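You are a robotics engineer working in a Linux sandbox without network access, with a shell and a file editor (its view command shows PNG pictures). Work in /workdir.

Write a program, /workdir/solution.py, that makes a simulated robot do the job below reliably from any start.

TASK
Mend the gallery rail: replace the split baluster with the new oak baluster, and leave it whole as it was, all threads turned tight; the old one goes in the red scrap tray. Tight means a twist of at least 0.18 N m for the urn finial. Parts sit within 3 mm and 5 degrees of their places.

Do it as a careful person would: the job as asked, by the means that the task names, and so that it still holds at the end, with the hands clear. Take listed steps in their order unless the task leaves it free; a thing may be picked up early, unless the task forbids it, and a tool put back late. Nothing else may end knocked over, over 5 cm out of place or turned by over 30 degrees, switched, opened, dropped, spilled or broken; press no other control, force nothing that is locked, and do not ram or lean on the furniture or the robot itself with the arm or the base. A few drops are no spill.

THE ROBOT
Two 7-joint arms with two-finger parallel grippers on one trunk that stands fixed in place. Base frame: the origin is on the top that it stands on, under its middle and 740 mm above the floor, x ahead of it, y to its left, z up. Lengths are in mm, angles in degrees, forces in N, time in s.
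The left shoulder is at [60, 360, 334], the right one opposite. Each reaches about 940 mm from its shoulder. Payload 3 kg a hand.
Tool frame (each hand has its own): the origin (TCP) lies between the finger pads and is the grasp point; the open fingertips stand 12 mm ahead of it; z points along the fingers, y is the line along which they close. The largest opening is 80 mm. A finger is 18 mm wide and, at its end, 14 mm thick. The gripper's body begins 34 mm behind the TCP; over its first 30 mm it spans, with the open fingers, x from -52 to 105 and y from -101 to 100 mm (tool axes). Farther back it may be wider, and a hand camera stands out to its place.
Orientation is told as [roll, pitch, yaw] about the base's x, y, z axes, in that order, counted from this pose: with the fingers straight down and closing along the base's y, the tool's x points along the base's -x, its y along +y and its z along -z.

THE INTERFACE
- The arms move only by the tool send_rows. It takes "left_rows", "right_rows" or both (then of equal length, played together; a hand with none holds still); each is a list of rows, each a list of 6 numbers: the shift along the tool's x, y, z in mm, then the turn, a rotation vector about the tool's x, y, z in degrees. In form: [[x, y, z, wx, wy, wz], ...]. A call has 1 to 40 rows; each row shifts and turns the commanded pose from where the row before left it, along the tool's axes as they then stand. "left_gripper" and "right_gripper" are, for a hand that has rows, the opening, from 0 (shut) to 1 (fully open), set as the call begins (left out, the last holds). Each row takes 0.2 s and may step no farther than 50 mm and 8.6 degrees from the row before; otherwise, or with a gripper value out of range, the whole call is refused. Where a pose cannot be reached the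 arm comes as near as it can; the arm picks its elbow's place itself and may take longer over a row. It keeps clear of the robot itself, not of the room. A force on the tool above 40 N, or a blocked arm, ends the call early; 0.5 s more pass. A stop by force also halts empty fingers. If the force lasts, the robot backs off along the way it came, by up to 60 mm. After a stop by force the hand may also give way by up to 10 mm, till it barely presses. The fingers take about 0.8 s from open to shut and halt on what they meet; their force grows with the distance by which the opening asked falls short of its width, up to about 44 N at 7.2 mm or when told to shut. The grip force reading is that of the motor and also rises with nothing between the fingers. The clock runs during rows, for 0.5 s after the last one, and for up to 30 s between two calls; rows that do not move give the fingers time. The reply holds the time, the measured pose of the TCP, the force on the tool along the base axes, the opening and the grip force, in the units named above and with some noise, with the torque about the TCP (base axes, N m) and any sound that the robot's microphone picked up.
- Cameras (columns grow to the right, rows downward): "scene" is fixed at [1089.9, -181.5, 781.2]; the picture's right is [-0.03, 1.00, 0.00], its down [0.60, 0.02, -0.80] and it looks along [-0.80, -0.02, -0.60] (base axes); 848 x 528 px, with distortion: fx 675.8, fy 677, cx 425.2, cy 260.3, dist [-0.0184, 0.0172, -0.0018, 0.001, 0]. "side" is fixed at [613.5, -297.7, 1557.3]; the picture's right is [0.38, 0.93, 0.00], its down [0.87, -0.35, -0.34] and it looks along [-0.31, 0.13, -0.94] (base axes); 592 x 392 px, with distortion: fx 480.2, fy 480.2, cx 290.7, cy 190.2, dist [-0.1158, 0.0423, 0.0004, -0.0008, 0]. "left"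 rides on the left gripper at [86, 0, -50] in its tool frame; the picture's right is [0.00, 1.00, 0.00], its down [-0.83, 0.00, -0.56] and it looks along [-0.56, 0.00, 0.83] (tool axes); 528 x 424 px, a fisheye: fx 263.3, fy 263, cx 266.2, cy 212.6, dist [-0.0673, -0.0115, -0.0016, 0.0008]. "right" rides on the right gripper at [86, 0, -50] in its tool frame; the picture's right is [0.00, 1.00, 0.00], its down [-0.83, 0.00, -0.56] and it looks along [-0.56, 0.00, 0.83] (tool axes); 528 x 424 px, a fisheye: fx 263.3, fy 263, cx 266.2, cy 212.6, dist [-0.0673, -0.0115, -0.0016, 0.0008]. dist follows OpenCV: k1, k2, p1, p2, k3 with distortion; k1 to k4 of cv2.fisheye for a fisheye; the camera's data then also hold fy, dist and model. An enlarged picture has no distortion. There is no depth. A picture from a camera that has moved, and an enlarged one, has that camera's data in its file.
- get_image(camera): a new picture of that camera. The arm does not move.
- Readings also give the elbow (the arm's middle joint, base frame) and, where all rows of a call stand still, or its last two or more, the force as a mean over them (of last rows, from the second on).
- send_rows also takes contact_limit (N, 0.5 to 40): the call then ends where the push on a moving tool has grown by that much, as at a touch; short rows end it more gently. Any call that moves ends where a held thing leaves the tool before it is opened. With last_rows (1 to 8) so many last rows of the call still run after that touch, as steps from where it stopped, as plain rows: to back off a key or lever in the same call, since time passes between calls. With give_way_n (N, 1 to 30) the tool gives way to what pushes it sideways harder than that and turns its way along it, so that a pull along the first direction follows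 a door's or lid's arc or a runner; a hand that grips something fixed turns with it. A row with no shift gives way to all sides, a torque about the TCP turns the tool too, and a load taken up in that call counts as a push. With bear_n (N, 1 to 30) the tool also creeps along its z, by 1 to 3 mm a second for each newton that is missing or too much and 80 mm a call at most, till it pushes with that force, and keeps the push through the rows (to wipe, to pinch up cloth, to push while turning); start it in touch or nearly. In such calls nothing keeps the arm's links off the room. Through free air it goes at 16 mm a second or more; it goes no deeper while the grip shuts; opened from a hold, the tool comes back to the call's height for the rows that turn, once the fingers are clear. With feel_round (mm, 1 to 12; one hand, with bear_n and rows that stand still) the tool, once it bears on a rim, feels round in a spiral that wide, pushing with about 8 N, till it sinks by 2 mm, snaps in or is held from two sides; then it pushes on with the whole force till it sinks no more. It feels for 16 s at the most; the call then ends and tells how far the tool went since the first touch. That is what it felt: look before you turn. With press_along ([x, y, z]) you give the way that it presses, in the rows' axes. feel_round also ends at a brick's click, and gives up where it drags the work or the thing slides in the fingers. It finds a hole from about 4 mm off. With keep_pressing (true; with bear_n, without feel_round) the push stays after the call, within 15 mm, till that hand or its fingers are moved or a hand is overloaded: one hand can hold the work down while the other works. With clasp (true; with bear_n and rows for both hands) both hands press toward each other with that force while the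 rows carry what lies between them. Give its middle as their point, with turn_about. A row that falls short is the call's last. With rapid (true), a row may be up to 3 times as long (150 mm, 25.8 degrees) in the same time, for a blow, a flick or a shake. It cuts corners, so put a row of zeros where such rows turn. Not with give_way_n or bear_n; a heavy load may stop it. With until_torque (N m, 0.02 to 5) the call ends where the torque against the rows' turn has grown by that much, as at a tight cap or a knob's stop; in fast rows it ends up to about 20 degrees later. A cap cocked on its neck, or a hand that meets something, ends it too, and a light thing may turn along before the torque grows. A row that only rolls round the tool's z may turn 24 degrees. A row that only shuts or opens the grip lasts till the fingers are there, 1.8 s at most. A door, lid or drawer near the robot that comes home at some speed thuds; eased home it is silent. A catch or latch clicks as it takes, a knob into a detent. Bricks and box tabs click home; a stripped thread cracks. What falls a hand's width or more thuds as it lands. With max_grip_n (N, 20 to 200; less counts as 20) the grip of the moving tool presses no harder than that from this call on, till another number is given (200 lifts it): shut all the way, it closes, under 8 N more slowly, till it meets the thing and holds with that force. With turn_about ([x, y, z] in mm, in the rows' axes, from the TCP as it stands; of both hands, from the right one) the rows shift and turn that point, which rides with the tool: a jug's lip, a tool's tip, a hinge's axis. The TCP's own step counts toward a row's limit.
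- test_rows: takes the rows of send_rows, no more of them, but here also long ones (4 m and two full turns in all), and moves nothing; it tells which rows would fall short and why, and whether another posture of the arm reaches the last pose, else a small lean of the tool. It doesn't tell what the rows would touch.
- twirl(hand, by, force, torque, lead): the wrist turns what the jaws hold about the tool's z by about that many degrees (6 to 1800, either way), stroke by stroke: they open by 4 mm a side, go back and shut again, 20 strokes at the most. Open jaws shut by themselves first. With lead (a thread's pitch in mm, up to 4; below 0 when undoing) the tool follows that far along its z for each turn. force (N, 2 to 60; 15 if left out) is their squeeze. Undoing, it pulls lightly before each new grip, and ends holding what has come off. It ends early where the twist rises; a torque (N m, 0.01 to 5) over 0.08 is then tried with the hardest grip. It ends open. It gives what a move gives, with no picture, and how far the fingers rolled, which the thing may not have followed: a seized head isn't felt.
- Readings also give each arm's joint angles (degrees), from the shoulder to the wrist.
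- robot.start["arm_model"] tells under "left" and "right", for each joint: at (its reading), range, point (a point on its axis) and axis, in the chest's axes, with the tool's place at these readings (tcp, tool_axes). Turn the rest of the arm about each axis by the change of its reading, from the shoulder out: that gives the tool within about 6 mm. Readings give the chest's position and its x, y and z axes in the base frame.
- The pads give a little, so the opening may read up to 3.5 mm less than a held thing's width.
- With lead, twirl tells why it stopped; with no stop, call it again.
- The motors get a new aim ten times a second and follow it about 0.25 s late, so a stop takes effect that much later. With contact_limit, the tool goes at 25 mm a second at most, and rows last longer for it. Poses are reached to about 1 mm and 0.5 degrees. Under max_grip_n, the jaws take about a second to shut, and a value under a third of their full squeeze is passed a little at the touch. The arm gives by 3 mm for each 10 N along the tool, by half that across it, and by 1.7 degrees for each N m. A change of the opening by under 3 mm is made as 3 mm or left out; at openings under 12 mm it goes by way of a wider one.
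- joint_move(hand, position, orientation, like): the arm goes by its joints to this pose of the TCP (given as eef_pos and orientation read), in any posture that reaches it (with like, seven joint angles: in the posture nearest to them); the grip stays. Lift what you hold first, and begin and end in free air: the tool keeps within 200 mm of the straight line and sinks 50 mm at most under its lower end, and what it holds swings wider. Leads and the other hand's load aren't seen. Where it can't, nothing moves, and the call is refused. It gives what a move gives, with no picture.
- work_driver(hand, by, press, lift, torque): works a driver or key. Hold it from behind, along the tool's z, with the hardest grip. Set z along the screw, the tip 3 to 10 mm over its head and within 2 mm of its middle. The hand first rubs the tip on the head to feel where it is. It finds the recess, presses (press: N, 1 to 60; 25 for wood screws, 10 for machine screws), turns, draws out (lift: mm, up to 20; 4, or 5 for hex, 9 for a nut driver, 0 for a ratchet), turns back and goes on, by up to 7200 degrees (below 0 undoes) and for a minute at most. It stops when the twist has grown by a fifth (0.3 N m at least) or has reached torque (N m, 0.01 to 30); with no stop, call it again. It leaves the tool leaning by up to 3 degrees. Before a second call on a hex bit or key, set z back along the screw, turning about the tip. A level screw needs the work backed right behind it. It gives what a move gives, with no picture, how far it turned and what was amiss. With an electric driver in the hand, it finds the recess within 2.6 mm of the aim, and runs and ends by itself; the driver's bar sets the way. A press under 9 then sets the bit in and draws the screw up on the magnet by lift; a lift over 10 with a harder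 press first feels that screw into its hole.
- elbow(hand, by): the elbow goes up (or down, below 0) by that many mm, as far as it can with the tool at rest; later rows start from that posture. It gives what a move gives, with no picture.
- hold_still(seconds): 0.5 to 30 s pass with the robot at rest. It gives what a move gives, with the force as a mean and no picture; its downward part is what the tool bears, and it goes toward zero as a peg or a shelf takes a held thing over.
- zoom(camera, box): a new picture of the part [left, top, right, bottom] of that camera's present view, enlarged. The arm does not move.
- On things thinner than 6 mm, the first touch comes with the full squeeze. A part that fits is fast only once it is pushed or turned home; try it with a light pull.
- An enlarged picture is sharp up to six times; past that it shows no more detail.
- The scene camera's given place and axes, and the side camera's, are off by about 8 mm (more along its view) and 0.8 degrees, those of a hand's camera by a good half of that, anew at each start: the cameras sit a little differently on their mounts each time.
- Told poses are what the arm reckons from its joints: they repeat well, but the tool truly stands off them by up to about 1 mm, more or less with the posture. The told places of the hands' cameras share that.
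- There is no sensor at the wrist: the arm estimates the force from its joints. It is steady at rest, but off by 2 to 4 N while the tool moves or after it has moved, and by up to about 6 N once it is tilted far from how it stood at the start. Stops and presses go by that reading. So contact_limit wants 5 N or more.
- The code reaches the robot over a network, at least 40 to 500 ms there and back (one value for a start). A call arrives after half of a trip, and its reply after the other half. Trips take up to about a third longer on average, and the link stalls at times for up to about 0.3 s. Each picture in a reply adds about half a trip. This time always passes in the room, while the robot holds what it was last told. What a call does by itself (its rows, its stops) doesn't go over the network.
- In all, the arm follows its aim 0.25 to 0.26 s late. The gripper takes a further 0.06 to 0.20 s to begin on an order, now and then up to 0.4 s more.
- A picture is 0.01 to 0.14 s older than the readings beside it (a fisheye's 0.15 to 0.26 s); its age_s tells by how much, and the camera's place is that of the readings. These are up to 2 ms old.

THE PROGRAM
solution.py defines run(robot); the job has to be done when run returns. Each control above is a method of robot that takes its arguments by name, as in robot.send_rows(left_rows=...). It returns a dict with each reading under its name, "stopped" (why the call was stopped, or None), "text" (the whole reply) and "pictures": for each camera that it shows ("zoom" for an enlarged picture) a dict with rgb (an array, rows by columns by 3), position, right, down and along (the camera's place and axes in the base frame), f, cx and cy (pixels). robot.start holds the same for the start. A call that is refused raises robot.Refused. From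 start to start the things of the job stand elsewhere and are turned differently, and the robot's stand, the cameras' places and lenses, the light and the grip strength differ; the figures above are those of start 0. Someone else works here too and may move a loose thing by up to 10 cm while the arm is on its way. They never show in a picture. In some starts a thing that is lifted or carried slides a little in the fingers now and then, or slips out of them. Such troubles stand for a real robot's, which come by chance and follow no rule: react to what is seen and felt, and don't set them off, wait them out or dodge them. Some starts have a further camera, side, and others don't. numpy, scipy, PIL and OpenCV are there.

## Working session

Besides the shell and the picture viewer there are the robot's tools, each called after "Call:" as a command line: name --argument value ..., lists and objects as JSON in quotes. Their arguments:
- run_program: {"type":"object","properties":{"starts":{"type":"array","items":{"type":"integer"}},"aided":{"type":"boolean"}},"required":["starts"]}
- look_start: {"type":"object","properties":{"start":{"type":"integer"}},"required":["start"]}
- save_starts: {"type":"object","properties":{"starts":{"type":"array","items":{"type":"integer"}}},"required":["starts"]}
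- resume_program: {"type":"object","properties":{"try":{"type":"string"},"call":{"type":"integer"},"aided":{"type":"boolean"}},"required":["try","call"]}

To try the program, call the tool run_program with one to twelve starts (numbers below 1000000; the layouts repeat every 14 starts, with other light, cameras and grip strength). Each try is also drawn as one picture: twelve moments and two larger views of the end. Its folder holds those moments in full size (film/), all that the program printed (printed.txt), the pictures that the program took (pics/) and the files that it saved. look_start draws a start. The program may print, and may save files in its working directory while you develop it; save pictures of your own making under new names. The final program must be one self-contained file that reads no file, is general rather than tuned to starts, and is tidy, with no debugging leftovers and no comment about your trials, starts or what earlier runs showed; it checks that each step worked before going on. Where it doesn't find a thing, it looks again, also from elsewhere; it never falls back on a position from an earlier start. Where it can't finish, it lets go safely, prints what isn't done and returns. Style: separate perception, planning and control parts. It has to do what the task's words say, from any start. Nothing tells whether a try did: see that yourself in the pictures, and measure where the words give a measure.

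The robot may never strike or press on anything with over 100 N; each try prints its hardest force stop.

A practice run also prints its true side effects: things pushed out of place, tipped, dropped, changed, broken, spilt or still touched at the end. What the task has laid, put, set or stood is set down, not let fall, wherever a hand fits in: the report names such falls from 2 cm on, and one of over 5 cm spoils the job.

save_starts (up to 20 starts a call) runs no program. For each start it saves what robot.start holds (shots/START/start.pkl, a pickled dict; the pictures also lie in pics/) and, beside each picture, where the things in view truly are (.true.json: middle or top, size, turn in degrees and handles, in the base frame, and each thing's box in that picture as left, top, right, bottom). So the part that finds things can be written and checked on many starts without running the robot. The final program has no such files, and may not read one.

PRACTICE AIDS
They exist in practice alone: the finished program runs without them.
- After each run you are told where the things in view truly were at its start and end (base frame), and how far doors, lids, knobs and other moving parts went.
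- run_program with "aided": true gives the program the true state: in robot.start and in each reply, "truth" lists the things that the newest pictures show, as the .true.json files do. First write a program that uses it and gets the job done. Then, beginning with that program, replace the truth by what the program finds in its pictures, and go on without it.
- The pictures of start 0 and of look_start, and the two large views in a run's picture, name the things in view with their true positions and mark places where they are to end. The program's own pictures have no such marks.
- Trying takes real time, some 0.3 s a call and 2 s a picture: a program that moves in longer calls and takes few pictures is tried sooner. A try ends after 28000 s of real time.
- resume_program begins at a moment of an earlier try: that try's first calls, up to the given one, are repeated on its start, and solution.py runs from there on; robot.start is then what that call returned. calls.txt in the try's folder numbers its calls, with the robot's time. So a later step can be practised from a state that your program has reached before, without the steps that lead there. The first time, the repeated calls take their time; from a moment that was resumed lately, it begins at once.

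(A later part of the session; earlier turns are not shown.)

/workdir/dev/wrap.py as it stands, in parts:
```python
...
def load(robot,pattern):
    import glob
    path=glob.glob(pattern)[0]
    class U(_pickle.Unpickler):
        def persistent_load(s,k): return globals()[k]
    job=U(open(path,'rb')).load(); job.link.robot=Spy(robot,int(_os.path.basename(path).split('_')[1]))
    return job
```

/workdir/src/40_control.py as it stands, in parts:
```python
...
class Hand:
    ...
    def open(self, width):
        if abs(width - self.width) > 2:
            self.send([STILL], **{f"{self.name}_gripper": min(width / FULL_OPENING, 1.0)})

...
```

```bash
cd /workdir && cat src/25_scene.py src/30_arm.py
```

```text
# =============================================================================
# Perception: what is known of the scene
# =============================================================================

CLUTTER_HEIGHT = 280.0


class Scene:
    """The parts of the job, the table, and whatever else stands on it."""

    def __init__(self):
        self.table = Table()
        self.clutter = Boxes.spanning((-500, 950, -800, 800, 0, CLUTTER_HEIGHT))
        self.frame = Part("gallery base", FRAME_KIND)
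        self.balusters = [Part("baluster", BALUSTER_KIND, flat_pose(x, 0, BALUSTER_SEAT)) for x in MORTISES]
        self.sub_rail = Part("sub rail", SUB_RAIL_KIND, flat_pose(0, 0, POST_TOP))
        self.top_rail = Part("top rail", TOP_RAIL_KIND, flat_pose(0, 0, TOP_RAIL_SEAT))
        self.finials = [Part("finial", FINIAL_KIND, flat_pose(x, 0, FINIAL_SEAT)) for x in STUDS]
        self.new = Part("new baluster", BALUSTER_KIND)
        self.tray = Part("scrap tray", TRAY_KIND)
        self.split = None
        self.parts = [self.frame, *self.balusters, self.sub_rail, self.top_rail, *self.finials, self.new, self.tray]
        for part in self.parts:
            if part.seat is not None:
                part.put(part.seat, self.frame)

    def seated(self):
        return [part for part in self.parts if part.base is self.frame]

    def loose(self):
        return [part for part in self.parts if part.base is None and part.offset is not None]

    def standing(self, skip=()):
        """The parts with a known place, apart from those in a hand."""
        seated = self.seated() if self.frame.offset is not None else []
        return [part for part in self.loose() + seated if part not in skip]

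    def lying_on(self, part):
        """What has to come off the frame before this part can."""
        if part.base is not self.frame:
            return []
        return [other for other in self.seated() if other.seat[2, 3] > part.seat[2, 3]]

    def in_tray(self, part):
        if part.base is not None or part.offset is None or self.tray.offset is None:
            return False
        return (np.abs(apply(inverse(self.tray.pose), part.middle)) < [80, 50, 40]).all()

    def assembly(self, skip=()):
        """The frame with all that sits in it, as one shape."""
        return sum((part.kind.shape.at(part.offset) for part in self.seated() if part not in skip), FRAME)

    def screens(self, skip=()):
        """The parts as obstacles to the view. The tray is open, so it hides nothing."""
        return sum((part.kind.shape.blank().at(part.pose) for part in self.standing(skip) if part is not self.tray),
                   Shape())

    def boxes(self, skip=()):
        return sum((part.kind.boxes.at(part.pose) for part in self.standing(skip)), Boxes())

    def obstacles(self, skip=()):
        return self.boxes(skip) + self.clutter

    def footprint(self, parts):
        """Distance of each grid cell from these parts, seen from above."""
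        mask = np.zeros(GRID.shape[:2], np.uint8)
        for part in parts:
            boxes = part.kind.boxes.at(part.pose)
            corners = boxes.centre[:, None] + (boxes.half[:, None] * CORNERS) @ boxes.axes.transpose(0, 2, 1)
            cells = np.rint((corners.reshape(-1, 3) - GRID[0, 0])[:, 1::-1] / CELL).astype(np.int32)
            cv2.fillConvexPoly(mask, cv2.convexHull(cells), 1)
        return ndimage.distance_transform_edt(mask == 0) * CELL if mask.any() else np.full(mask.shape, 1000.0)

    def mark_clutter(self, feet):
        """Takes every patch of the table that is neither bare nor explained for a tall obstacle."""
        table = self.table
        near_parts = self.footprint(self.standing())
        near_robot = np.min([np.linalg.norm(GRID - foot, axis=-1) for foot in feet], 0) < 150
        near_robot |= np.linalg.norm(GRID, axis=-1) < 100
        unknown = ~table.bare & (table.inside > 10) & (near_parts > 70) & ~near_robot
        unknown = ndimage.binary_opening(unknown, iterations=3)
        table.bare |= (near_parts < 30) & (table.inside > 0) & ~near_robot
        spans = []
        for column in range(0, unknown.shape[1] - 10, 10):
            for rows, in ndimage.find_objects(ndimage.label(unknown[:, column:column + 10].any(1))[0]):
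                columns = column + np.flatnonzero(unknown[rows, column:column + 10].any(0))
                low, high = GRID[rows.start, columns[0]], GRID[rows.stop - 1, columns[-1]]
                spans.append((low[0], high[0], low[1], high[1], 0, CLUTTER_HEIGHT))
        self.clutter = Boxes.spanning(*spans)

    def nearest_work(self, foot):
        """The end of the gallery that lies nearest to an arm's foot."""
        if self.frame.offset is None:
            return X * 250
        ends = apply(self.frame.pose, [X * x for x in STUDS])
        return ends[np.argmin(np.linalg.norm(ends - foot, axis=1))]

    def within_room(self, points):
        """Not negative where a hand is over the table or high in front of the robot."""
        x, y, z = points.T
        high = np.minimum.reduce([z - 350, x, 720 - x, 520 - np.abs(y)])
        return np.maximum(self.table.depth(points) + 100, high)


# =============================================================================
# Planning: the robot's shape and free ways for it
# =============================================================================

FULL_OPENING = 80.0
HAND_BODY = Boxes.spanning((-22, 22, -101, 101, -60, -34), (-32, 32, -101, 101, -112, -60),
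                           (-52, -20, -20, 20, -80, -40), (66, 106, -20, 20, -76, -33),
                           (30, 80, -8, 8, -108, -58))
MAST = (np.array([[-15 - 0.2 * (z - 100), 0, z] for z in range(100, 900, 30)]
                 + [[x, 0, 75] for x in (-70, -25, 15, 45)] + [[0, 0, 15]], float),
        np.array([26.0] * 27 + [36] * 4 + [55]))
FIXED_SPHERES = 3     # an arm's first spheres never move
TRUNK_SPHERES = 11    # foot, shoulder and upper arm, which its own wrist can meet
WRIST_SPHERES = 20    # the spheres from here on belong to the wrist


def hand_boxes(opening):
    y = opening / 2
    fingers = [(-9.5, 9.5, side * (y + inner), side * (y + outer), z0, z1)
               for side in (-1, 1)
               for inner, outer, z0, z1 in ((0, 15, -6, 12.5), (3, 26, -34, -6))]
    return HAND_BODY + Boxes.spanning(*fingers)


class Arm:
    """Kinematics and collision spheres of one arm, for many postures at once."""

    def __init__(self, name, model, chest):
        self.name = name
        self.home = np.array(model["at"])
        self.low, self.high = np.array(model["range"]).T
        self.points = apply(chest, model["point"])
        self.axes = unit(np.array(model["axis"]) @ chest[:3, :3].T)
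        self.cross = np.array([np.cross(np.eye(3), axis) for axis in self.axes])
        self.tool = chest @ pose(model["tcp"], Rotation.from_matrix(np.transpose(model["tool_axes"])).as_matrix())
        self.foot = self.points[0] * [1, 1, 0]
        self.mirror = -np.sign(self.foot[1])
        self.q = self.home.copy()

    def chain(self, q):
        """Points and axes of the joints, and the tool's pose."""
        angle = np.radians(np.atleast_2d(q) - self.home)[..., None, None]
        R, t = np.tile(np.eye(3), (len(angle), 1, 1)), 0.0
        points, axes = [], []
        for i, K in enumerate(self.cross):
            points.append(R @ self.points[i] + t)
            axes.append(R @ self.axes[i])
            R = R @ (np.eye(3) + np.sin(angle[:, i]) * K + (1 - np.cos(angle[:, i])) * (K @ K))
            t = points[-1] - R @ self.points[i]
        T = np.tile(np.eye(4), (len(angle), 1, 1))
        T[:, :3, :3], T[:, :3, 3] = R, t
        return np.stack(points, 1), np.stack(axes, 1), T @ self.tool

    def tool_at(self, q):
        return self.chain(q)[2]

    def may_reach(self, poses):
        """A quick test by the distance from the shoulder to the point above the hand."""
        span = np.linalg.norm([apply(T, -Z * 207) - self.points[1] for T in poses], axis=1)
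        return span.min() > 170 and span.max() < 800

    def solve(self, T, seeds, rounds=40):
        """Postures for the tool pose T, each by least motion from its seed, and which of them reach it."""
        q = np.array(seeds, float, ndmin=2)
        for _ in range(rounds):
            points, axes, tool = self.chain(q)
            spin = Rotation.from_matrix(T[:3, :3] @ tool[:, :3, :3].transpose(0, 2, 1)).as_rotvec()
            error = np.c_[(T[:3, 3] - tool[:, :3, 3]) / 300, spin]
            size = np.linalg.norm(error, axis=1)
            if size.max() < 1e-4:
                break
            J = np.concatenate([np.cross(axes, tool[:, None, :3, 3] - points) / 300, axes], 2)
            H = J.transpose(0, 2, 1) @ J + (1e-5 + 0.05 * size ** 2)[:, None, None] * np.eye(6)
            q = np.clip(q + np.degrees(J @ np.linalg.solve(H, error[..., None]))[..., 0], self.low, self.high)
        return q, size < 1e-3

    def spheres(self, q):
        """Centres and radii of spheres that cover the links, and the tool's pose."""
        points, axes, tool = self.chain(q)
        S, E, W = points[:, 1], points[:, 3], points[:, 4]
        a2, a4, a6 = (self.mirror * axes[:, i] for i in (1, 3, 5))
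        upper = unit(points[:, 2] - S)
        fore = axes[:, 4] * np.sign((axes[:, 4] * (W - E)).sum(1))[:, None]
        tcp, z = tool[:, :3, 3], tool[:, :3, 2]
        cover = [(S - Z * 305, 88), (S - Z * 230, 65), (S - Z * 170, 58),
                 (S - Z * 115 - a2 * 15, 58), (S - Z * 60 - a2 * 40, 58), (S - a2 * 72, 58), (S, 60),
                 (S + a2 * 72, 58), (S + upper * 60 + a2 * 40, 58), (S + upper * 115 + a2 * 15, 58),
                 (S + upper * 170, 58), (S + upper * 225, 58), ((S + upper * 225 + E) / 2 - a4 * 25, 58),
                 (E - a4 * 52, 57), (E, 57), (E + a4 * 52, 57), ((E + W - fore * 300) / 2 + a4 * 20, 58),
                 (W - fore * 285, 58), (W - fore * 230, 58), (W - fore * 175 + a6 * 45, 45),
                 (W - fore * 130 + a6 * 75, 36), (W - fore * 85 + a6 * 85, 36), (W - fore * 40 + a6 * 80, 42),
                 (W + a6 * 75, 50), (W + a6 * 15, 52), ((W + tcp - z * 207) / 2, 52)]
        cover += [(tcp - z * back, 48) for back in (270, 240, 205, 170, 135)]
        return np.stack([c for c, _ in cover], 1), np.array([r for _, r in cover], float), tool

    def hull(self, q):
        """Spheres round the whole arm and its hand in one posture."""
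        centres, radii, tool = self.spheres(q)
        hand = [(0, y, -72) for y in (-75, -25, 25, 75)] + [(80, 0, -60), (0, -35, -10), (0, 35, -10)]
        return np.r_[centres[0], apply(tool[0], hand)], np.r_[radii, [56] * 4, [38] * 3]

    def rest_posture(self, towards):
        """Hand high, the shoulder square to a point and the upper arm leaning away from it."""
        bearing = np.clip(heading(towards - self.foot), -125, 125)
        return np.array([bearing * self.axes[0, 2], -28, 0, 62, 0, 110, -45.0])


Reach = namedtuple("Reach", "postures score")
LINK_MARGIN = 8.0
TRAVEL_MARGIN = 18.0
JOINT_MARGIN = 2.5


class Planner:
    """Finds postures and ways that keep clear of the robot and of what stands on the table."""

    def __init__(self, arms, scene):
        self.arms, self.scene = arms, scene
        self.random = np.random.default_rng(0)

    def other(self, arm):
        return next(a for a in self.arms.values() if a is not arm)

    def rest_posture(self, arm):
        return arm.rest_posture(self.scene.nearest_work(arm.foot))

    def hand_gap(self, poses, boxes, skip=()):
        """Free room between boxes that ride on the tool and the things on the table."""
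        return boxes.gap(np.asarray(poses), self.scene.obstacles(skip))

    def gaps(self, arm, q, boxes, skip=(), other_rests=False):
        """Free room round the links, and round the hand, in each posture."""
        centres, radii, tool = arm.spheres(q)
        other = self.other(arm)
        fixed, fixed_radii = (np.concatenate(pair) for pair in zip(
            MAST, other.hull(self.rest_posture(other) if other_rests else other.q)))
        moving, r = centres[:, FIXED_SPHERES:], radii[FIXED_SPHERES:]
        trunk, trunk_radii = centres[:, :TRUNK_SPHERES], radii[:TRUNK_SPHERES]
        wrist, wrist_radii = centres[:, WRIST_SPHERES:], radii[WRIST_SPHERES:]
        square = (moving ** 2).sum(-1)[..., None] + (fixed ** 2).sum(-1) - 2 * moving @ fixed.T
        link = np.minimum.reduce([
            (np.sqrt(np.maximum(square, 0)) - r[:, None] - fixed_radii).min((1, 2)),
            (np.linalg.norm(wrist[:, :, None] - trunk[:, None], axis=-1)
             - wrist_radii[:, None] - trunk_radii).min((1, 2)),
            (wrist[..., 2] - wrist_radii).min(1)])
        solids = self.scene.obstacles(skip)
        if len(solids.half):
            link = np.minimum(link, (solids.distance(wrist[:, 2:]) - wrist_radii[2:, None]).min((1, 2)))
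        near = np.concatenate([centres[:, :WRIST_SPHERES], np.broadcast_to(fixed, (len(tool),) + fixed.shape)], 1)
        near = (near - tool[:, None, :3, 3]) @ tool[:, :3, :3]
        room = boxes.distance(near) - np.r_[radii[:WRIST_SPHERES], fixed_radii][:, None]
        return np.minimum(link, room.min((1, 2))), boxes.gap(tool, solids)

    def reach(self, arm, path, opening, skip=(), margin=4.0, near=None, load=Boxes(), loaded_from=0):
        """The best postures along a path that the tool follows on straight lines, or None.

        The load is in the hand from that pose of the path on.
        """
        boxes = hand_boxes(opening)
        legs = [[path[0]]] + [interpolate(a, b, 45, 15) for a, b in zip(path, path[1:])]
        steps, marks = np.concatenate(legs), np.cumsum([len(leg) for leg in legs]) - 1
        hand_room = self.hand_gap(steps, boxes, skip).min()
        if (hand_room < margin or boxes.lowest(steps).min() < 0.5 or not arm.may_reach(path)
                or self.scene.within_room(steps[:, :3, 3]).min() < 0):
            return None
        near = arm.q if near is None else near
        track = self.tracks(arm, steps, near)
        if not len(track):
            return None
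        slack = np.minimum(track - arm.low, arm.high - track).min((1, 2))
        room = self.least_room(arm, track, boxes, skip)
        if len(load.half):
            room = np.minimum(room, self.least_room(arm, track[:, marks[loaded_from]:], load, skip))
        elbow = arm.chain(track[:, -1])[0][:, 3, 2]
        score = (np.minimum(room, 45) / 45 + np.minimum(slack, 15) / 15 + min(hand_room, 20) / 20
                 + np.minimum(elbow, 600) / 200 - np.abs(track[:, 0] - near).mean(1) / 150 - 6)
        score[(room < LINK_MARGIN) | (elbow < 400)] = -np.inf
        best = np.argmax(score)
        return Reach(track[best, marks], score[best]) if np.isfinite(score[best]) else None

    def tracks(self, arm, steps, near):
        """Runs of postures that follow the steps by least motion, each from another start."""
        seeds = self.random.uniform([-60, -70, -90, 60, -120, 0, -200], [60, 70, 90, 170, 120, 150, 110], (60, 7))
        seeds[:, 0] += heading(steps[0][:3, 3] - arm.foot) * arm.axes[0, 2]
        q, reached = arm.solve(steps[0], np.r_[[near], np.clip(seeds, arm.low, arm.high)], 25)
        track = q[reached][:, None]
        for T in steps[1:]:
            if len(track):
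                q, reached = arm.solve(T, track[:, -1], 8)
                reached &= np.abs(q - track[:, -1]).max(1) < 30
                track = np.concatenate([track, q[:, None]], 1)[reached]
        return track[np.minimum(track - arm.low, arm.high - track).min((1, 2), initial=99) > JOINT_MARGIN]

    def least_room(self, arm, tracks, boxes, skip):
        return self.gaps(arm, tracks.reshape(-1, 7), boxes, skip, True)[0].reshape(len(tracks), -1).min(1)

    def roll_range(self, arm, q, opening, skip):
        """How far the tool can roll from a posture, backwards and forwards."""
        T, ends = arm.tool_at(q)[0], []
        for step in (-5, 5):
            track = [q]
            for roll in np.arange(1, 31) * step:
                (posture,), (reached,) = arm.solve(T @ turn(Z, roll), track[-1], 6)
                if not reached or np.minimum(posture - arm.low, arm.high - posture).min() < 2 * JOINT_MARGIN:
                    break
                track.append(posture)
            link, hand = self.gaps(arm, np.array(track), hand_boxes(opening), skip, True)
            ends.append(step * np.argmin(np.r_[(link > LINK_MARGIN)[1:] & (hand > 4)[1:], False]))
        return ends

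    def route(self, arm, start, goal, opening, load=Boxes(), skip=(), other_rests=False):
        """Postures between which the arm can move straight by its joints, the last being the goal.

        A load stays low, over the table and about as upright as at the ends.
        """
        boxes = hand_boxes(opening) + load

        def measures(q):
            link, hand = self.gaps(arm, q, boxes, skip, other_rests)
            points, _, tool = arm.chain(q)
            rows = [link, hand, boxes.lowest(tool), points[:, 3, 2], self.scene.within_room(tool[:, :3, 3])]
            if len(load.half):
                rows += [self.scene.table.depth(tool[:, :3, 3]), -tool[:, 2, 2] * 100, -tool[:, 2, 3]]
            return np.transpose(rows)

        ends = measures(np.array([start, goal])).min(0)
        wanted = np.array([TRAVEL_MARGIN, TRAVEL_MARGIN, 70, 450, 0, 40, 85, -380][:len(ends)])
        least = np.minimum(wanted, ends - np.array([1, 1, 5, 30, 20, 10, 12, 40][:len(ends)]))

        def free(a, b):
            count = int(np.abs(b - a).max() / 2) + 2
            return (measures(np.linspace(a, b, count)) >= least).all()

        way = [start, goal] if free(start, goal) else self.search(arm, start, goal, free)
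        for _ in range(40 if len(way) > 2 else 0):
            i, j = np.sort(self.random.choice(len(way) - 1, 2, replace=len(way) < 3))
            a, b = (way[k] + self.random.uniform() * (way[k + 1] - way[k]) for k in (i, j))
            if i < j and free(a, b):
                way = way[:i + 1] + [a, b] + way[j + 1:]
        short = [way[0]]
        while len(way) > 1:
            way = way[next((j for j in range(len(way) - 1, 1, -1) if free(way[0], way[j])), 1):]
            short.append(way[0])
        return short[1:]

    def search(self, arm, start, goal, free):
        """Grows a tree of free moves from each end until the two meet."""
        trees = [([start], [None]), ([goal], [None])]

        def grow(tree, target):
            nodes, parents = tree
            index = int(np.argmin(np.linalg.norm(np.array(nodes) - target, axis=1)))
            for _ in range(8):
                gap = np.linalg.norm(target - nodes[index])
                step = nodes[index] + (target - nodes[index]) * min(1, 20 / max(gap, 1e-9))
                if not free(nodes[index], step):
                    break
                nodes.append(step)
                parents.append(index)
                index = len(nodes) - 1
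                if gap <= 20:
                    return index, True
            return index, False

        def branch(tree, index):
            return [] if index is None else branch(tree, tree[1][index]) + [tree[0][index]]

        for attempt in range(2500):
            this, that = trees[attempt % 2], trees[1 - attempt % 2]
            middle = start + (goal - start) * self.random.uniform()
            target = np.clip(middle + self.random.normal(0, 15 + attempt / 25, 7), arm.low + 2, arm.high - 2)
            tip, _ = grow(this, target)
            joint, met = grow(that, this[0][tip])
            if met:
                way = branch(this, tip) + branch(that, joint)[-2::-1]
                return way[::-1] if attempt % 2 else way
        raise Trouble("no free way for the arm")
```

```bash
cd /workdir && cat src/35_plan.py src/40_control.py
```

```text
# =============================================================================
# Planning: views, grasps and places to park
# =============================================================================

APPROACH = 45.0         # the last straight stretch to a grasp
CARRY_HEIGHT = 80.0     # above all that lies loose
FINIAL_GRIP = 30.0
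LEAST_STROKE, LONGEST_STROKE = 40, 150


def viewing_pose(target, bearing, distance, lean=0.0):
    """A tool pose whose camera looks down at the target along a bearing, leaning further from the vertical by lean."""
    T = tool_down((0, 0, 0), bearing) @ turn(Y, -lean)
    sight = rotation(Y * -25) @ Z
    return shifted(T, target - apply(T, CAMERA_ON_TOOL[:3, 3] + sight * distance))


def backed(T, distance):
    return T @ pose(-Z * distance)


def raised(T, height):
    return shifted(T, Z * height)


def all_round(T, step):
    return [turn(Z, angle) @ T for angle in range(0, 360, step)]


def baluster_grasp(tilt):
    """On the top block, the fingers leaning by tilt from the axis and the camera facing the foot."""
    return backed(pose((0, 0, 123), rotation(Y * tilt)) @ turn(X, 180), 8)


# grasps: tool poses in the part's axes; symmetry: the turn about its z that leaves it the same;
# width: what the fingers hold; opening: theirs on the way; look: where the tool stands to see it, from the grasp;
# pins: its points that have to meet the frame
Handling = namedtuple("Handling", "grasps symmetry width opening look pins")
RAIL_LOOK, RAIL_PINS = pose((70, 0, -150)), [X * x for x in STUDS]
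HANDLING = {
    "finial": Handling(all_round(tool_down(Z * FINIAL_GRIP, 0), 30), 30, 34, 56, pose(-Z * 70), [Z * 0]),
    "top rail": Handling(all_round(tool_down(Z * 15.5, 0) @ turn(Y, 12), 180), 180, 51, 74, RAIL_LOOK, RAIL_PINS),
    "sub rail": Handling(all_round(tool_down(Z * 14, 0), 180), 180, 40, 64, RAIL_LOOK, RAIL_PINS),
    "baluster": Handling(all_round(baluster_grasp(55), 90) + all_round(baluster_grasp(48), 90), 90, 22, 31,
                         pose(-Z * 90), [Z * 0]),
}


def handling(part):
    return HANDLING[part.kind.name]


def way_in(part, T):
    """From where the part is looked at to its grasp T."""
    return [T @ handling(part).look, backed(T, APPROACH), T]


def way_out(part, T, on_frame):
    """From the grasp T into free air."""
    if not on_frame:
        return [raised(T, CARRY_HEIGHT)]
    if part.kind is BALUSTER_KIND:
        return [raised(T, 26), shifted(T, Z * 62 - unit(T[:3, 2] * [1, 1, 0]) * 70)]
    return [raised(T, STUD_TOP + 30 - part.seat[2, 3])]


def parking_gap(part, other):
    """Room to leave between two parts on the table, so that the hand gets at either."""
    names = {part.kind.name, other.kind.name}
    if "finial" in names:
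        return 60 if names == {"finial"} else 45 if names & {"top rail", "sub rail"} else 125
    return 85 if "baluster" in names else 50


Goal = namedtuple("Goal", "place merit")
Access = namedtuple("Access", "place postures score")
Transfer = namedtuple("Transfer", "arm grasp pick drop")


class Dispatcher:
    """Chooses the arm, the grasp and the goal for moving a part."""

    def __init__(self, planner):
        self.planner, self.scene = planner, planner.scene
        self.handicap = {name: 0.0 for name in HANDS}

    def seat(self, part):
        return [Goal(Place(part.seat, self.scene.frame), 0.0)]

    def scrap_places(self):
        return [Goal(Place(flat_pose(x, y, TRAY_FLOOR, yaw) @ resting.pose, self.scene.tray), -abs(y) / 30 - abs(yaw) / 20)
                for x, y, yaw in ((0, 0, 0), (0, 15, 0), (0, -15, 0), (0, 0, 18), (0, 0, -18))
                for resting in BALUSTER_KIND.restings]

    def parking(self, part, count=60):
        """Bare places for a part, the best first."""
        scene, resting = self.scene, part.kind.restings[0]
        length, width, _ = resting.size
        room = np.minimum(room_inside(scene.table.bare) - 20, scene.table.inside - 35)
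        for other in scene.standing([part]):
            if other.base is not scene.frame:
                room = np.minimum(room, scene.footprint([other]) - parking_gap(part, other))
        centres = GRID[::4, ::4][room[::4, ::4] > width / 2]
        yaws = np.arange(0, 180, 10 if length > width else 180)
        spine = np.array([np.outer(np.linspace(-1, 1, 13), rotation(Z * yaw)[:, 0]) for yaw in yaws]) * (length - width) / 2
        spare = on_grid(room, centres[:, None, None] + spine).min(2) - width * 0.7
        merit = (np.minimum(spare, 50) / 50 + np.minimum(scene.table.depth(centres), 200)[:, None] / 200
                 - np.linalg.norm(centres - part.middle * [1, 1, 0], axis=1)[:, None] / 400)
        merit[spare < 0] = -np.inf
        goals = []
        while len(goals) < count and merit.size and np.isfinite(merit.max()):
            i, j = np.unravel_index(np.argmax(merit), merit.shape)
            for resting in part.kind.restings[:2 if part.kind is BALUSTER_KIND else 1]:
                goals.append(Goal(Place(flat_pose(*centres[i], yaws[j]) @ resting.pose), merit[i, j]))
            alike = np.abs((yaws - yaws[j] + 90) % 180 - 90) < 25
            merit[np.ix_(np.linalg.norm(centres - centres[i], axis=1) < 55, alike)] = -np.inf
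        return goals

    def parking_with_room_left(self, part):
        """The same, but keeping room for the rails that have still to come off."""
        scene, stand_ins = self.scene, []
        try:
            for rail in (scene.top_rail, scene.sub_rail):
                if rail is not part and rail.base is scene.frame:
                    stand_ins.append(Part(rail.name, rail.kind))
                    stand_ins[-1].put(self.transfer(rail, self.parking(rail), False).drop.place.pose)
                    scene.parts.append(stand_ins[-1])
            return self.parking(part) or None
        except Trouble:
            return None
        finally:
            scene.parts = [other for other in scene.parts if other not in stand_ins]

    def access(self, arm, part, place, grasp, near=None):
        """How the arm gets to a part at a place and away with it, or None."""
        T, on_frame = place.pose @ grasp, place.base is self.scene.frame
        skip = [part] + self.scene.lying_on(part)
        reach = self.planner.reach(arm, way_in(part, T) + way_out(part, T, on_frame), handling(part).opening, skip, 2.5,
                                   near, part.kind.boxes.at(inverse(grasp)), 2)
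        if reach and on_frame and part.kind is FINIAL_KIND:
            stroke = np.ptp(self.planner.roll_range(arm, reach.postures[2], handling(part).opening, skip))
            reach = stroke >= LEAST_STROKE and reach._replace(score=reach.score + min(stroke, LONGEST_STROKE) / 60)
        return Access(place, reach.postures, reach.score) if reach else None

    def picks(self, part):
        """Arms and grasps that get at a part where it is, the best first."""
        found = [(arm, grasp, self.access(arm, part, part, grasp))
                 for arm in self.planner.arms.values() for grasp in handling(part).grasps]
        return sorted((f for f in found if f[2]), key=lambda f: self.handicap[f[0].name] - f[2].score)

    def drops(self, arm, part, grasp, goals, near, enough=8):
        """Ways to bring a part that is held by this grasp to one of the goals, the best first."""
        found = []
        for goal in goals:
            for spin in all_round(pose(), handling(part).symmetry):
                access = self.access(arm, part, Place(goal.place.offset @ spin, goal.place.base), grasp, near)
                if access:
                    found.append(access._replace(score=access.score + goal.merit))
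            if len(found) >= enough:
                break
        return sorted(found, key=lambda access: -access.score)

    def transfer(self, part, goals, with_route=True):
        options = []
        for arm, grasp, pick in self.picks(part):
            same_arm = [option for option in options if option.arm is arm]
            if len(same_arm) < (2 if part.kind is FINIAL_KIND else 6):
                options += [Transfer(arm, grasp, pick, drop)
                            for drop in self.drops(arm, part, grasp, goals, pick.postures[-1])[:2]]
        options.sort(key=lambda t: self.handicap[t.arm.name] - t.pick.score - t.drop.score)
        for option in options[:4]:
            try:
                if with_route:
                    self.planner.route(option.arm, option.pick.postures[-1], option.drop.postures[-1],
                                       handling(part).width, part.kind.boxes.at(inverse(option.grasp)), [part], True)
                return option
            except Trouble:
                continue
        raise Trouble(f"no way to move the {part.name}")


# =============================================================================
# Control
# =============================================================================

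STILL = [0.0] * 6
WIGGLE = np.array([1.5, 1.5, -2.0, 0.5, 0.5, 1.2])


class Link:
    """Passes calls to the robot and keeps its newest readings."""

    def __init__(self, robot):
        self.robot = robot
        self.readings = dict(robot.start)
        self.hands = {name: Hand(self, name) for name in HANDS}

    def call(self, control, **arguments):
        try:
            reply = getattr(self.robot, control)(**arguments)
        except self.robot.Refused as refusal:
            raise Trouble(f"{control} was refused: {refusal}")
        self.readings.update(reply)
        for hand in self.hands.values():
            hand.arm.q = hand.read("joint angles")
        return reply


class Hand:
    """One arm with its gripper and camera. Its aim is the pose that it has been told to take."""

    def __init__(self, link, name):
        self.link, self.name = link, name
        start = link.readings
        picture = start["pictures"][name]
        self.mount = Mount(View(picture, Mount()).tool[:3, 3] - self.read("eef_pos"))
        self.calibrated = False
        self.first_view = View(picture, self.mount)
        self.arm = Arm(name, start["arm_model"][name], pose(start["chest position"], np.transpose(start["chest axes"])))
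        self.aim = self.pose
        self.at_rest = True

    def read(self, what):
        return np.array(self.link.readings[f"{self.name}_{what}"], float)

    @property
    def pose(self):
        axes = Rotation.from_euler("xyz", self.read("orientation"), degrees=True).as_matrix()
        return pose(self.read("eef_pos"), axes @ FINGERS_DOWN)

    @property
    def width(self):
        return float(self.read("gripper_width"))

    def error(self):
        """From where the tool is to where it should be, in its own axes."""
        return untwist(inverse(self.pose) @ self.aim)

    def send(self, rows, **options):
        """Plays rows. Tells whether they ended early at the touch that was asked for."""
        rows = np.round(rows, 4).tolist()
        self.at_rest = not np.any(rows[-1])
        for first in range(0, len(rows), 40):
            stopped = self.link.call("send_rows", **{f"{self.name}_rows": rows[first:first + 40]}, **options)["stopped"]
            if stopped:
                self.aim = self.pose
                if "as much as was asked" not in stopped:
                    raise Trouble(f"the {self.name} hand was stopped: {stopped}")
                return True
        return False

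    def line(self, target, step=25.0, swing=6.0, trim=0.0, **options):
        """Goes straight to a pose, taking out that share of the present error. Tells whether a touch ended it."""
        way = [self.aim] + interpolate(self.aim, target, step, swing)
        rows = [untwist(inverse(a) @ b) for a, b in zip(way, way[1:])]
        rows[0] += trim * np.clip(self.error(), -2, 2)
        if self.send(rows, **options):
            return True
        self.aim = target
        error = self.error()
        if np.linalg.norm(error[:3]) > 12 or np.linalg.norm(error[3:]) > 5:
            self.aim = self.pose
            raise Trouble(f"the {self.name} arm fell short")
        return False

    def glide(self, target):
        """Goes straight to a pose where nothing should be in the way."""
        if self.line(target, step=5, contact_limit=9):
            raise Trouble(f"something is in the way of the {self.name} hand")

    def roll(self, angle):
        count = int(abs(angle) / 20) + 1
        self.send([[0, 0, 0, 0, 0, angle / count]] * count)
        self.aim = self.aim @ turn(Z, angle)

    def roll_to(self, target):
        """Rolls round the fingers' axis to the target's side, then goes to it."""
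        self.roll(heading(self.aim[:3, :3].T @ target[:3, 0]))
        self.line(target, trim=0.6)

    def settle(self, points, tolerance=0.3, tries=12):
        """Shakes off the joints' friction till these points of the tool stand over where they should."""
        for attempt in range(tries):
            miss = (apply(self.pose, points) - apply(self.aim, points))[:, :2]
            if np.linalg.norm(miss, axis=1).max() < tolerance + 0.04 * attempt:
                break
            self.send([WIGGLE, untwist(inverse(twist(WIGGLE))) + 0.5 * np.clip(self.error(), -2, 2), STILL])

    def follow(self, postures):
        """Moves by the joints through postures, in steps short enough to keep to the planned way."""
        for goal in postures:
            ends = self.arm.tool_at([self.arm.q, goal])[:, :3, 3]
            count = int(max(np.abs(goal - self.arm.q)[:6].max() / 45, abs(goal - self.arm.q)[6] / 90,
                            np.linalg.norm(ends[1] - ends[0]) / 200)) + 1
            for q in np.linspace(self.arm.q, goal, count + 1)[1:]:
                T = self.arm.tool_at(q)[0]
                angles = Rotation.from_matrix(T[:3, :3] @ FINGERS_DOWN).as_euler("xyz", degrees=True)
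                stopped = self.link.call("joint_move", hand=self.name, position=T[:3, 3].tolist(),
                                         orientation=angles.tolist(), like=q.tolist())["stopped"]
                self.aim, self.at_rest = self.pose if stopped else T, False
                if stopped:
                    raise Trouble(f"the {self.name} arm was stopped: {stopped}")

    def open(self, width):
        if abs(width - self.width) > 2:
            self.send([STILL], **{f"{self.name}_gripper": min(width / FULL_OPENING, 1.0)})

    def close(self, force=200):
        self.send([STILL, STILL], max_grip_n=force, **{f"{self.name}_gripper": 0.0})

    def grips(self, width):
        return -4 < self.width - width < 2.5 and self.read("grip_force") > 5

    def twirl(self, angle, torque):
        """One stroke along a thread. Gives why it ended early, if it did."""
        reply = self.link.call("twirl", hand=self.name, by=float(angle), lead=float(np.sign(angle) * THREAD_PITCH),
                               force=40, torque=torque)
        self.aim, self.at_rest = self.pose, True
        return reply["stopped"] or ""

    def twist_felt(self):
        """The torque against a forward roll."""
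        return -self.read("moment") @ self.pose[:3, 2]

    def cover(self):
        boxes = hand_boxes(self.width)
        return solid(Boxes(*(a[[0, -4, -3, -2, -1]] for a in (boxes.centre, boxes.axes, boxes.half))), 0.8)

    def picture(self, control, **arguments):
        if not self.at_rest:
            self.send([STILL])
        picture, = self.link.call(control, camera=self.name, **arguments)["pictures"].values()
        return View(picture, self.mount, self.cover())

    def look(self):
        return self.picture("get_image")

    def close_ups(self, shape, others, margin):
        """Enlarged pictures of where the shape is expected."""
        expected = copy(self.first_view)
        expected.tool, expected.cover = self.pose, self.cover()
        return [self.picture("zoom", box=box) for box in zoom_boxes(expected, shape, others, margin)]


class Body:
    """Both arms, moved on planned ways. While one works, the other rests."""

    def __init__(self, robot, scene):
        self.hands, self.scene = Link(robot).hands, scene
        self.planner = Planner({name: hand.arm for name, hand in self.hands.items()}, scene)

    def held(self, hand):
        return next((part for part in self.scene.parts if part.base is hand), None)

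    def other(self, hand):
        return next(other for other in self.hands.values() if other is not hand)

    def travel(self, hand, q):
        part = self.held(hand)
        load = part.kind.boxes.at(part.offset) if part else Boxes()
        hand.follow(self.planner.route(hand.arm, hand.arm.q, q, hand.width, load))

    def rest(self, hand):
        q = self.planner.rest_posture(hand.arm)
        if np.abs(q - hand.arm.q).max() > 8:
            self.travel(hand, q)

    def visit(self, hand, poses):
        """Goes to the first of these poses that it can reach; tells whether there was one."""
        for T in poses:
            reach = self.planner.reach(hand.arm, [T], hand.width, margin=TRAVEL_MARGIN)
            if reach:
                self.rest(self.other(hand))
                self.travel(hand, reach.postures[0])
                return True
        return False
```

```bash
cd /workdir && cat src/50_job.py dev/wrap.py dev/lib.py dev/fake.py dev/build.sh dev/sl.sh
```

```text
# =============================================================================
# The job
# =============================================================================

class Job:

    def __init__(self, robot):
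        self.link = Link(robot)
        self.hands = self.link.hands
        self.scene = Scene()
        self.planner = Planner({name: hand.arm for name, hand in self.hands.items()}, self.scene)
        self.views = []

    # ---- moving about

    def other(self, hand):
        return next(h for h in self.hands.values() if h is not hand)

    def travel(self, hand, q):
        hand.follow(self.planner.route(hand.arm, q))

    def rest(self, hand):
        q = self.planner.rest_posture(hand.arm)
        if np.abs(q - hand.arm.q).max() > 8:
            self.travel(hand, q)

    def visit(self, hand, poses):
        """Goes to the first of these poses that it can reach; tells whether there was one."""
        for T in poses:
            reach = self.planner.reach(hand.arm, [T], hand.width, margin=TRAVEL_MARGIN)
            if reach:
                self.travel(hand, reach.postures[0])
                hand.send([STILL])
                return True
        return False

    # ---- getting to know the scene

    def survey(self, hand, places):
        for x, y in places:
            target = np.array([x, y, 0.0])
            towards = heading(target - hand.arm.foot)
            poses = [viewing_pose(target, towards + extra, 540) for extra in (180, 135, -135, 90, -90, 0)]
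            if self.visit(hand, poses):
                self.views.append(hand.look())

    def find_gallery(self):
        scene = self.scene
        scene.table.map(self.views)
        slabs = [(394, 48, 176), (400, 62, 20)]
        best = None
        for guess in outline_candidates(self.views, "wood", slabs, scene.table.inside > 0):
            fits = [fit_pose([view], scene.assembly(), guess, (8, 8, 4, 0.6, 0.6, 3)) for view in self.views]
            fit = max(fits, key=lambda f: f.match * min(f.count, 300))
            if fit.match > 0.45 and (best is None or fit.match * min(fit.count, 300) > best.match * min(best.count, 300)):
                best = fit
        if best is None:
            raise Trouble("the gallery is not in sight")
        scene.frame.put(flat_pose(*best.pose[:2, 3], 0, heading(best.pose[:3, 0])))

    def calibrate(self, hand):
        """Measures where the camera sits on the tool, by looking at the gallery from several sides."""
        scene, sightings = self.scene, []
        shape = scene.assembly()
        target, yaw = apply(scene.frame.pose, Z * 110), heading(scene.frame.pose[:3, 0])
        for bearing, lean in ((90, 15), (45, 0), (315, 0), (270, 15), (225, 0), (135, 0)):
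            if not self.visit(hand, [viewing_pose(target, yaw + bearing, far, lean) for far in (330, 390)]):
                continue
            view = hand.look()
            self.views.append(view)
            rough = fit_pose([view], shape, scene.frame.pose, (7, 7, 5, 0.6, 0.6, 1.5))
            views = hand.close_ups(shape.at(rough.pose), Shape(), 3)
            fit = fit_pose(views, shape, rough.pose, (2, 2, 2, 0.6, 0.6, 0.6))
            if fit.match > 0.45:
                sightings.append((views[0].tool, hand.mount.pose, fit))
        if len(sightings) < 3:
            raise Trouble("the gallery could not be measured")
        hand.mount.pose, frame, misfit = solve_mount(sightings)
        scene.frame.put(frame)
        hand.calibrated = True


# ---------------- dev wrapper ----------------
import time as _time, pickle as _pickle, os as _os, sys as _sys
np.set_printoptions(suppress=True,linewidth=220,precision=2)
_T0=_time.time()
_LOG=open('log.txt','w',buffering=1)
def log(*a): print(*a,file=_LOG)
class Spy:
    def __init__(s,r,n=0): s.r=r; s.start=r.start; s.Refused=r.Refused; s.n=n; s.truth={}; s.last=r.start
    def __getattr__(s,name):
        f=getattr(s.r,name)
        def g(**kw):
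            t=_time.time(); s.n+=1
            try: r=f(**kw)
            except s.Refused as e: log(f'#{s.n}',name,'REFUSED',e,kw); raise
            h=kw.get('hand') or kw.get('camera') or ('left' if 'left_rows' in kw else 'right')
            k={a.replace(h+'_',''):(b if 'rows' not in a else f'{len(b)}:{np.sum(b,0).round(1).tolist()}') for a,b in kw.items() if a not in('hand','camera','position','orientation','like')}
            o=f"#{s.n} {_time.time()-_T0:.0f}s {name} {h[0]} {' '.join(f'{a}={b}' for a,b in k.items())}"
            if h+'_eef_pos' in r:
                s.last=r
                o+=f" t={r['time_s']} p={r[h+'_eef_pos']} o={r[h+'_orientation']} F={r[h+'_contact_force']} M={r[h+'_moment']} w={r[h+'_gripper_width']}/{r[h+'_grip_force']}".replace(', ',',')
                if 'like' in kw: o+=f" q={np.round(r[h+'_joint angles']).astype(int).tolist()} dq={np.abs(np.array(r[h+'_joint angles'])-kw['like']).max():.0f}".replace(', ',',')
                extra=[l for l in r['text'].split('\n') if not l.startswith(('left_','right_','time_s','chest')) and 'joints allow' not in l]
                if extra: o+='\n     >> '+' | '.join(extra)
            log(o)
            if 'truth' in r and name in('get_image','zoom'):
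                new=[f"{t['name'][:9]}{[int(v) for v in t['centre']]}/{t['yaw']:.0f}/{t['tilt']:.0f}".replace(' ','') for t in r['truth'] if 'centre' in t]
                ch=[x for x in new if x not in s.truth]
                for x in new: s.truth[x]=1
                if ch: log('     TRUTH',' '.join(ch))
            return r
        return g
_fit_pose=fit_pose
_FITS=[0]
def overlay(view,shape,others=Shape()):
    im=(255*(view.rgb/255.)**.7).astype('u1')
    e=view.visible_edges(shape,others,600)
    for u,v in view.project(e[:,0])[0]: cv2.circle(im,(int(round(u*16)),int(round(v*16))),8,(0,255,0),-1,cv2.LINE_AA,4)
    return cv2.copyMakeBorder(im,0,max(0,528-im.shape[0]),0,0,cv2.BORDER_CONSTANT)[:528]
def fit_pose(views,shape,guess,spread,others=Shape(),pivot=None):
    f=_fit_pose(views,shape,guess,spread,others,pivot); _FITS[0]+=1
    pv=guess if pivot is None else pivot
    log(f"   fit{_FITS[0]} {_sys._getframe(1).f_code.co_name} d={untwist(inverse(pv)@f.pose@inverse(guess)@pv)} at={f.pose[:3,3]} yaw={heading(f.pose[:3,0]):.2f} m={f.match:.2f} n={f.count} sd={np.sqrt(np.diag(np.linalg.inv(f.information+np.diag(np.array(spread,float)**-2))))}")
    if views: cv2.imwrite(f'fit{_FITS[0]:03d}.jpg',np.hstack([overlay(v,shape.at(f.pose),others) for v in views[:4]])[...,::-1])
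    return f
_solve_mount=solve_mount
def solve_mount(s):
    r=_solve_mount(s); log('   MOUNT',untwist(inverse(CAMERA_ON_TOOL)@r[0]),'frame',untwist(r[1]),'misfit',r[2]); return r
_Trouble_init=Trouble.__init__
def _ti(s,*a): _Trouble_init(s,*a); log('   TROUBLE',*a)
Trouble.__init__=_ti
def save(job,name):
    spy=job.link.robot; job.link.robot=None
    for v in job.views+[h.first_view for h in job.hands.values()]: v.__dict__.pop('logarithm',None); v.__dict__.pop('colours',None)
    class P(_pickle.Pickler):
        def persistent_id(s,o):
            if isinstance(o,type) and globals().get(o.__name__) is o and o.__name__ not in('Rotation',): return o.__name__
            if isinstance(o,Kind): return next(k for k,v in globals().items() if v is o and k.endswith('_KIND'))
    with open(f'state_{spy.n:04d}_{name}.pkl','wb') as f: P(f).dump(job)
    job.link.robot=spy; log('=== SAVED',spy.n,name)
def load(robot,pattern):
    import glob
    path=glob.glob(pattern)[0]
    class U(_pickle.Unpickler):
        def persistent_load(s,k): return globals()[k]
    job=U(open(path,'rb')).load(); job.link.robot=Spy(robot,int(_os.path.basename(path).split('_')[1]))
    return job
import glob,sys,json,pickle,time
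import numpy as np, cv2
from PIL import Image
sys.path.insert(0,'/workdir/dev')
from mont import mont
from cam import load_pic, rect
np.set_printoptions(suppress=True,linewidth=200,precision=2)
exec(''.join(open(f).read() for f in sorted(glob.glob('/workdir/src/*.py'))))
def overlay(view,shape,others=Shape(),gamma=.7,scale=1,most=1500):
    im=(255*(view.rgb/255.)**gamma).astype('u1')
    if scale!=1: im=cv2.resize(im,None,fx=scale,fy=scale,interpolation=cv2.INTER_CUBIC)
    e=view.visible_edges(shape,others,most)
    for u,v in (view.project(e[:,0])[0]+.5)*scale-.5:
        cv2.circle(im,(int(round(u*16)),int(round(v*16))),8,(0,255,0),-1,cv2.LINE_AA,4)
    return im
def pic(run,n): return load_pic(glob.glob(f'/workdir/runs/{run:03d}_*/pics/{n:03d}_*.png')[0])
from lib import *
def toolof(d,h): return pose(d[h+'_eef_pos'],Rotation.from_euler('xyz',d[h+'_orientation'],degrees=True).as_matrix()@FINGERS_DOWN)
class Fake:
    class Refused(Exception): pass
    def __init__(s,n): s.start=pickle.load(open(f'/workdir/shots/{n}/start.pkl','rb'))
#!/bin/bash
# build.sh            -> final file ; build.sh dev/x.py -> dev build with wrapper and experiment
cd /workdir
if [ -z "$1" ]; then cat src/*.py > solution.py; else cat src/*.py dev/wrap.py "$1" > solution.py; fi
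python3 -c "import ast;ast.parse(open('/workdir/solution.py').read())" && wc -l solution.py
#!/bin/bash
# short log: sl.sh run [maxwidth]
grep -vE " zoom |get_image" /workdir/runs/$(printf %03d $((10#$1)))_*/log.txt | sed -E 's/ rows=/ /; s/send_rows/S/; s/joint_move/J/; s/ lead=\S* force=\S*//; s/, /,/g; s/\.0([],])/\1/g; s/ sd=.*//; s/ +/ /g' | cut -c1-${2:-200}
```

View /workdir/start0/pics/000_scene.png

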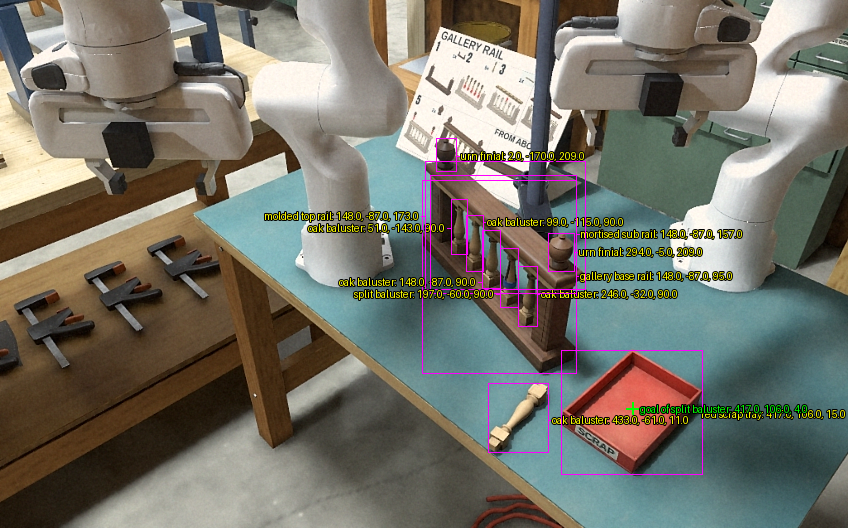

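```bash
cd /workdir && python3 -c "
import json
d=json.load(open('shots/0/pics/000_scene.true.json'))
print(type(d))
for t in (d if isinstance(d,list) else d.get('things',d)): print(json.dumps(t)[:330])
"; ls runs; cat dev/x7.py dev/x5.py; ls runs/011_start9 runs/011_start9/pics | head -80
```

```text
<class 'dict'>
{"name": "gallery base rail", "centre": [148.0, -87.0, 95.0], "size": [400.0, 68.0, 189.0], "yaw": 29.0, "tilt": 0, "foot_top_z": [0.0, 189.0], "box": [422, 180, 576, 373]}
{"name": "oak baluster", "centre": [51.0, -143.0, 90.0], "size": [22.0, 22.0, 142.0], "yaw": 29.0, "tilt": 0, "foot_top_z": [19.0, 161.0], "box": [451, 199, 467, 254]}
{"name": "oak baluster", "centre": [99.0, -115.0, 90.0], "size": [22.0, 22.0, 142.0], "yaw": 29.0, "tilt": 0, "foot_top_z": [19.0, 161.0], "box": [466, 215, 483, 271]}
{"name": "oak baluster", "centre": [148.0, -87.0, 90.0], "size": [22.0, 22.0, 142.0], "yaw": 29.0, "tilt": 0, "foot_top_z": [19.0, 161.0], "box": [482, 230, 500, 288]}
{"name": "oak baluster", "centre": [433.0, -61.0, 11.0], "size": [22.0, 22.0, 142.0], "yaw": 53.0, "tilt": 90, "foot_top_z": [0.0, 22.0], "box": [488, 383, 548, 452]}
{"name": "oak baluster", "centre": [246.0, -32.0, 90.0], "size": [22.0, 22.0, 142.0], "yaw": 29.0, "tilt": 0, "foot_top_z": [19.0, 161.0], "box": [518, 266, 537, 326]}
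{"name": "mortised sub rail", "centre": [148.0, -87.0, 157.0], "size": [380.0, 40.0, 14.0], "yaw": 29.0, "tilt": 0, "foot_top_z": [150.0, 164.0], "box": [430, 175, 576, 293]}
{"name": "molded top rail", "centre": [148.0, -87.0, 173.0], "size": [394.0, 51.0, 18.0], "yaw": 29.0, "tilt": 0, "foot_top_z": [164.0, 182.0], "box": [425, 161, 585, 289]}
{"name": "urn finial", "centre": [2.0, -170.0, 209.0], "size": [34.0, 34.0, 55.0], "yaw": 29.0, "tilt": 0, "foot_top_z": [182.0, 237.0], "box": [436, 138, 456, 171]}
{"name": "urn finial", "centre": [294.0, -5.0, 209.0], "size": [34.0, 34.0, 55.0], "yaw": 29.0, "tilt": 0, "foot_top_z": [182.0, 237.0], "box": [548, 233, 574, 271]}
{"name": "split baluster", "centre": [197.0, -60.0, 90.0], "size": [22.0, 22.0, 142.0], "yaw": 29.0, "tilt": 0, "foot_top_z": [19.0, 161.0], "box": [500, 248, 518, 307]}
{"name": "red scrap tray", "top": [417.0, 106.0, 4.0], "size": [110.0, 170.0], "yaw": 45.0}
{"name": "red scrap tray", "centre": [417.0, 106.0, 15.0], "size": [120.0, 180.0, 30.0], "yaw": 45.0, "tilt": 0, "foot_top_z": [0.0, 30.0], "box": [561, 350, 702, 474]}
002_start9
003_start7
004_start7
005_start7
007_start7
008_start7
009_start0
010_start9
011_start9
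012_start9
013_start9
014_start9
015_start9
016_start9
017_start9
def run(robot):
    job=load(robot,'/workdir/runs/012_start9/state_0075*'); job.link.robot.n=223; L=job.hands['left']; scene=job.scene
    job.link.call('hold_still',seconds=0.5); L.aim=L.pose
    L.line(raised(L.aim,90)); T0=L.aim; rng=np.random.default_rng(1)
    for tag,w,n in (('fast',(2,2,-2,.7,.7,1.5),1),('slow',(2,2,-2,.7,.7,1.5),4),('slowbig',(5,5,-5,1,1,3),5),('yawonly',(0,2,0,0,0,1.5),3)):
        E=[]
        for i in range(7):
            T=T0@twist(rng.normal(0,[.4,.4,.4,.1,.1,.3])); A=T@twist(np.array(w,float))
            way=[L.aim,A]+interpolate(A,T,np.linalg.norm(w[:3])/n*1.01,99)
            L.send([untwist(inverse(a)@b) for a,b in zip(way,way[1:])]); L.aim=T
            e=L.error(); E.append(e); log('  E',tag,e)
        log('  E mean',np.mean(E,0),'sd',np.std(E,0))
def run(robot):
    job=load(robot,'/workdir/runs/012_start9/state_0075*'); job.link.robot.n=141; L=job.hands['left']; scene=job.scene
    job.link.call('hold_still',seconds=0.5); L.aim=L.pose
    f=max(scene.finials,key=lambda p:p.pose[0,3]); others=scene.screens([f])
    def meas(P,sp=(2,2,2,.2,.2,.01),oth=others):
        return fit_pose(L.close_ups(FINIAL.at(P),oth,4),FINIAL,P,sp,oth).pose
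    f.put(pose((1,.7,30),rotation(X*180)),L)
    seat=scene.frame.pose@f.seat
    L.line(tool_down(apply(seat,Z*60),210)); L.roll_to(tool_down(apply(seat,Z*60),100)); L.send([STILL])
    P=meas(f.pose,(2,2,2,2,2,.01)); log('inhand',untwist(inverse(L.pose)@P)); f.put(inverse(L.pose)@P,L)
    L.look()
    stud=turned((2.8,0),(2.8,6.2),(1.85,7.2)); sh=stud+hole(circle(3.4,0)); oth=FINIAL.blank().at(f.pose)
    vs=L.close_ups((sh+turned((15,0),(15,1))).at(seat),oth,4)
    S=fit_pose(vs,sh,seat,(2,2,.5,.1,.1,.01),oth).pose
    S2=fit_pose(vs,TOP_RAIL,scene.top_rail.pose,(2,2,.5,.1,.1,.1),oth,seat).pose
    L.send([STILL]); save(job,'hover')
    T=shifted(L.aim,S[:3,3]-f.pose[:3,3]+L.pose[:3,3]-L.aim[:3,3]); L.line(raised(T,11),trim=.5); L.settle(.4,.3); log('finial',f.pose[:3,3],'stud',S[:3,3])
    log(L.line(raised(T,1),step=1,contact_limit=6)); L.send([STILL]*2); log('finial',f.pose[:3,3])
    P=meas(f.pose,(2,2,2,2,2,.01)); log('inhand',untwist(inverse(L.pose)@P)); L.look()
    lo,hi=100,40
    for i in range(30):
        why,r=L.twirl(60 if i<3 else 150,0.3)
        P=meas(P,(2,2,2,1,1,.01))
        if why: break
        L.roll_to(tool_down(apply(P,Z*30),100 if i<2 else 190))
    L.look()
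runs/011_start9:
calls.txt
film
film.png
fit001.jpg
fit002.jpg
fit003.jpg
fit004.jpg
fit005.jpg
fit006.jpg
fit007.jpg
fit008.jpg
fit009.jpg
fit010.jpg
fit011.jpg
log.txt
pics
printed.txt
solution.py

runs/011_start9/pics:
147_zoom.json
147_zoom.png
151_zoom.json
151_zoom.png
152_zoom.json
152_zoom.png
155_zoom.json
155_zoom.png
156_zoom.json
156_zoom.png
160_zoom.json
160_zoom.png
161_zoom.json
161_zoom.png
165_zoom.json
165_zoom.png
166_zoom.json
166_zoom.png
169_zoom.json
169_zoom.png
217_zoom.json
217_zoom.png
218_zoom.json
218_zoom.png
219_zoom.json
219_zoom.png
224_zoom.json
224_zoom.png
225_zoom.json
225_zoom.png
230_zoom.json
230_zoom.png
231_zoom.json
231_zoom.png
236_zoom.json
236_zoom.png
237_zoom.json
237_zoom.png
241_zoom.json
241_zoom.png
242_zoom.json
242_zoom.png
245_zoom.json
245_zoom.png
250_left.json
250_left.png
251_zoom.json
251_zoom.png
252_zoom.json
252_zoom.png
258_left.json
258_left.png
259_zoom.json
259_zoom.png
260_zoom.json
260_zoom.png
265_left.json
265_left.png
266_zoom.json
```

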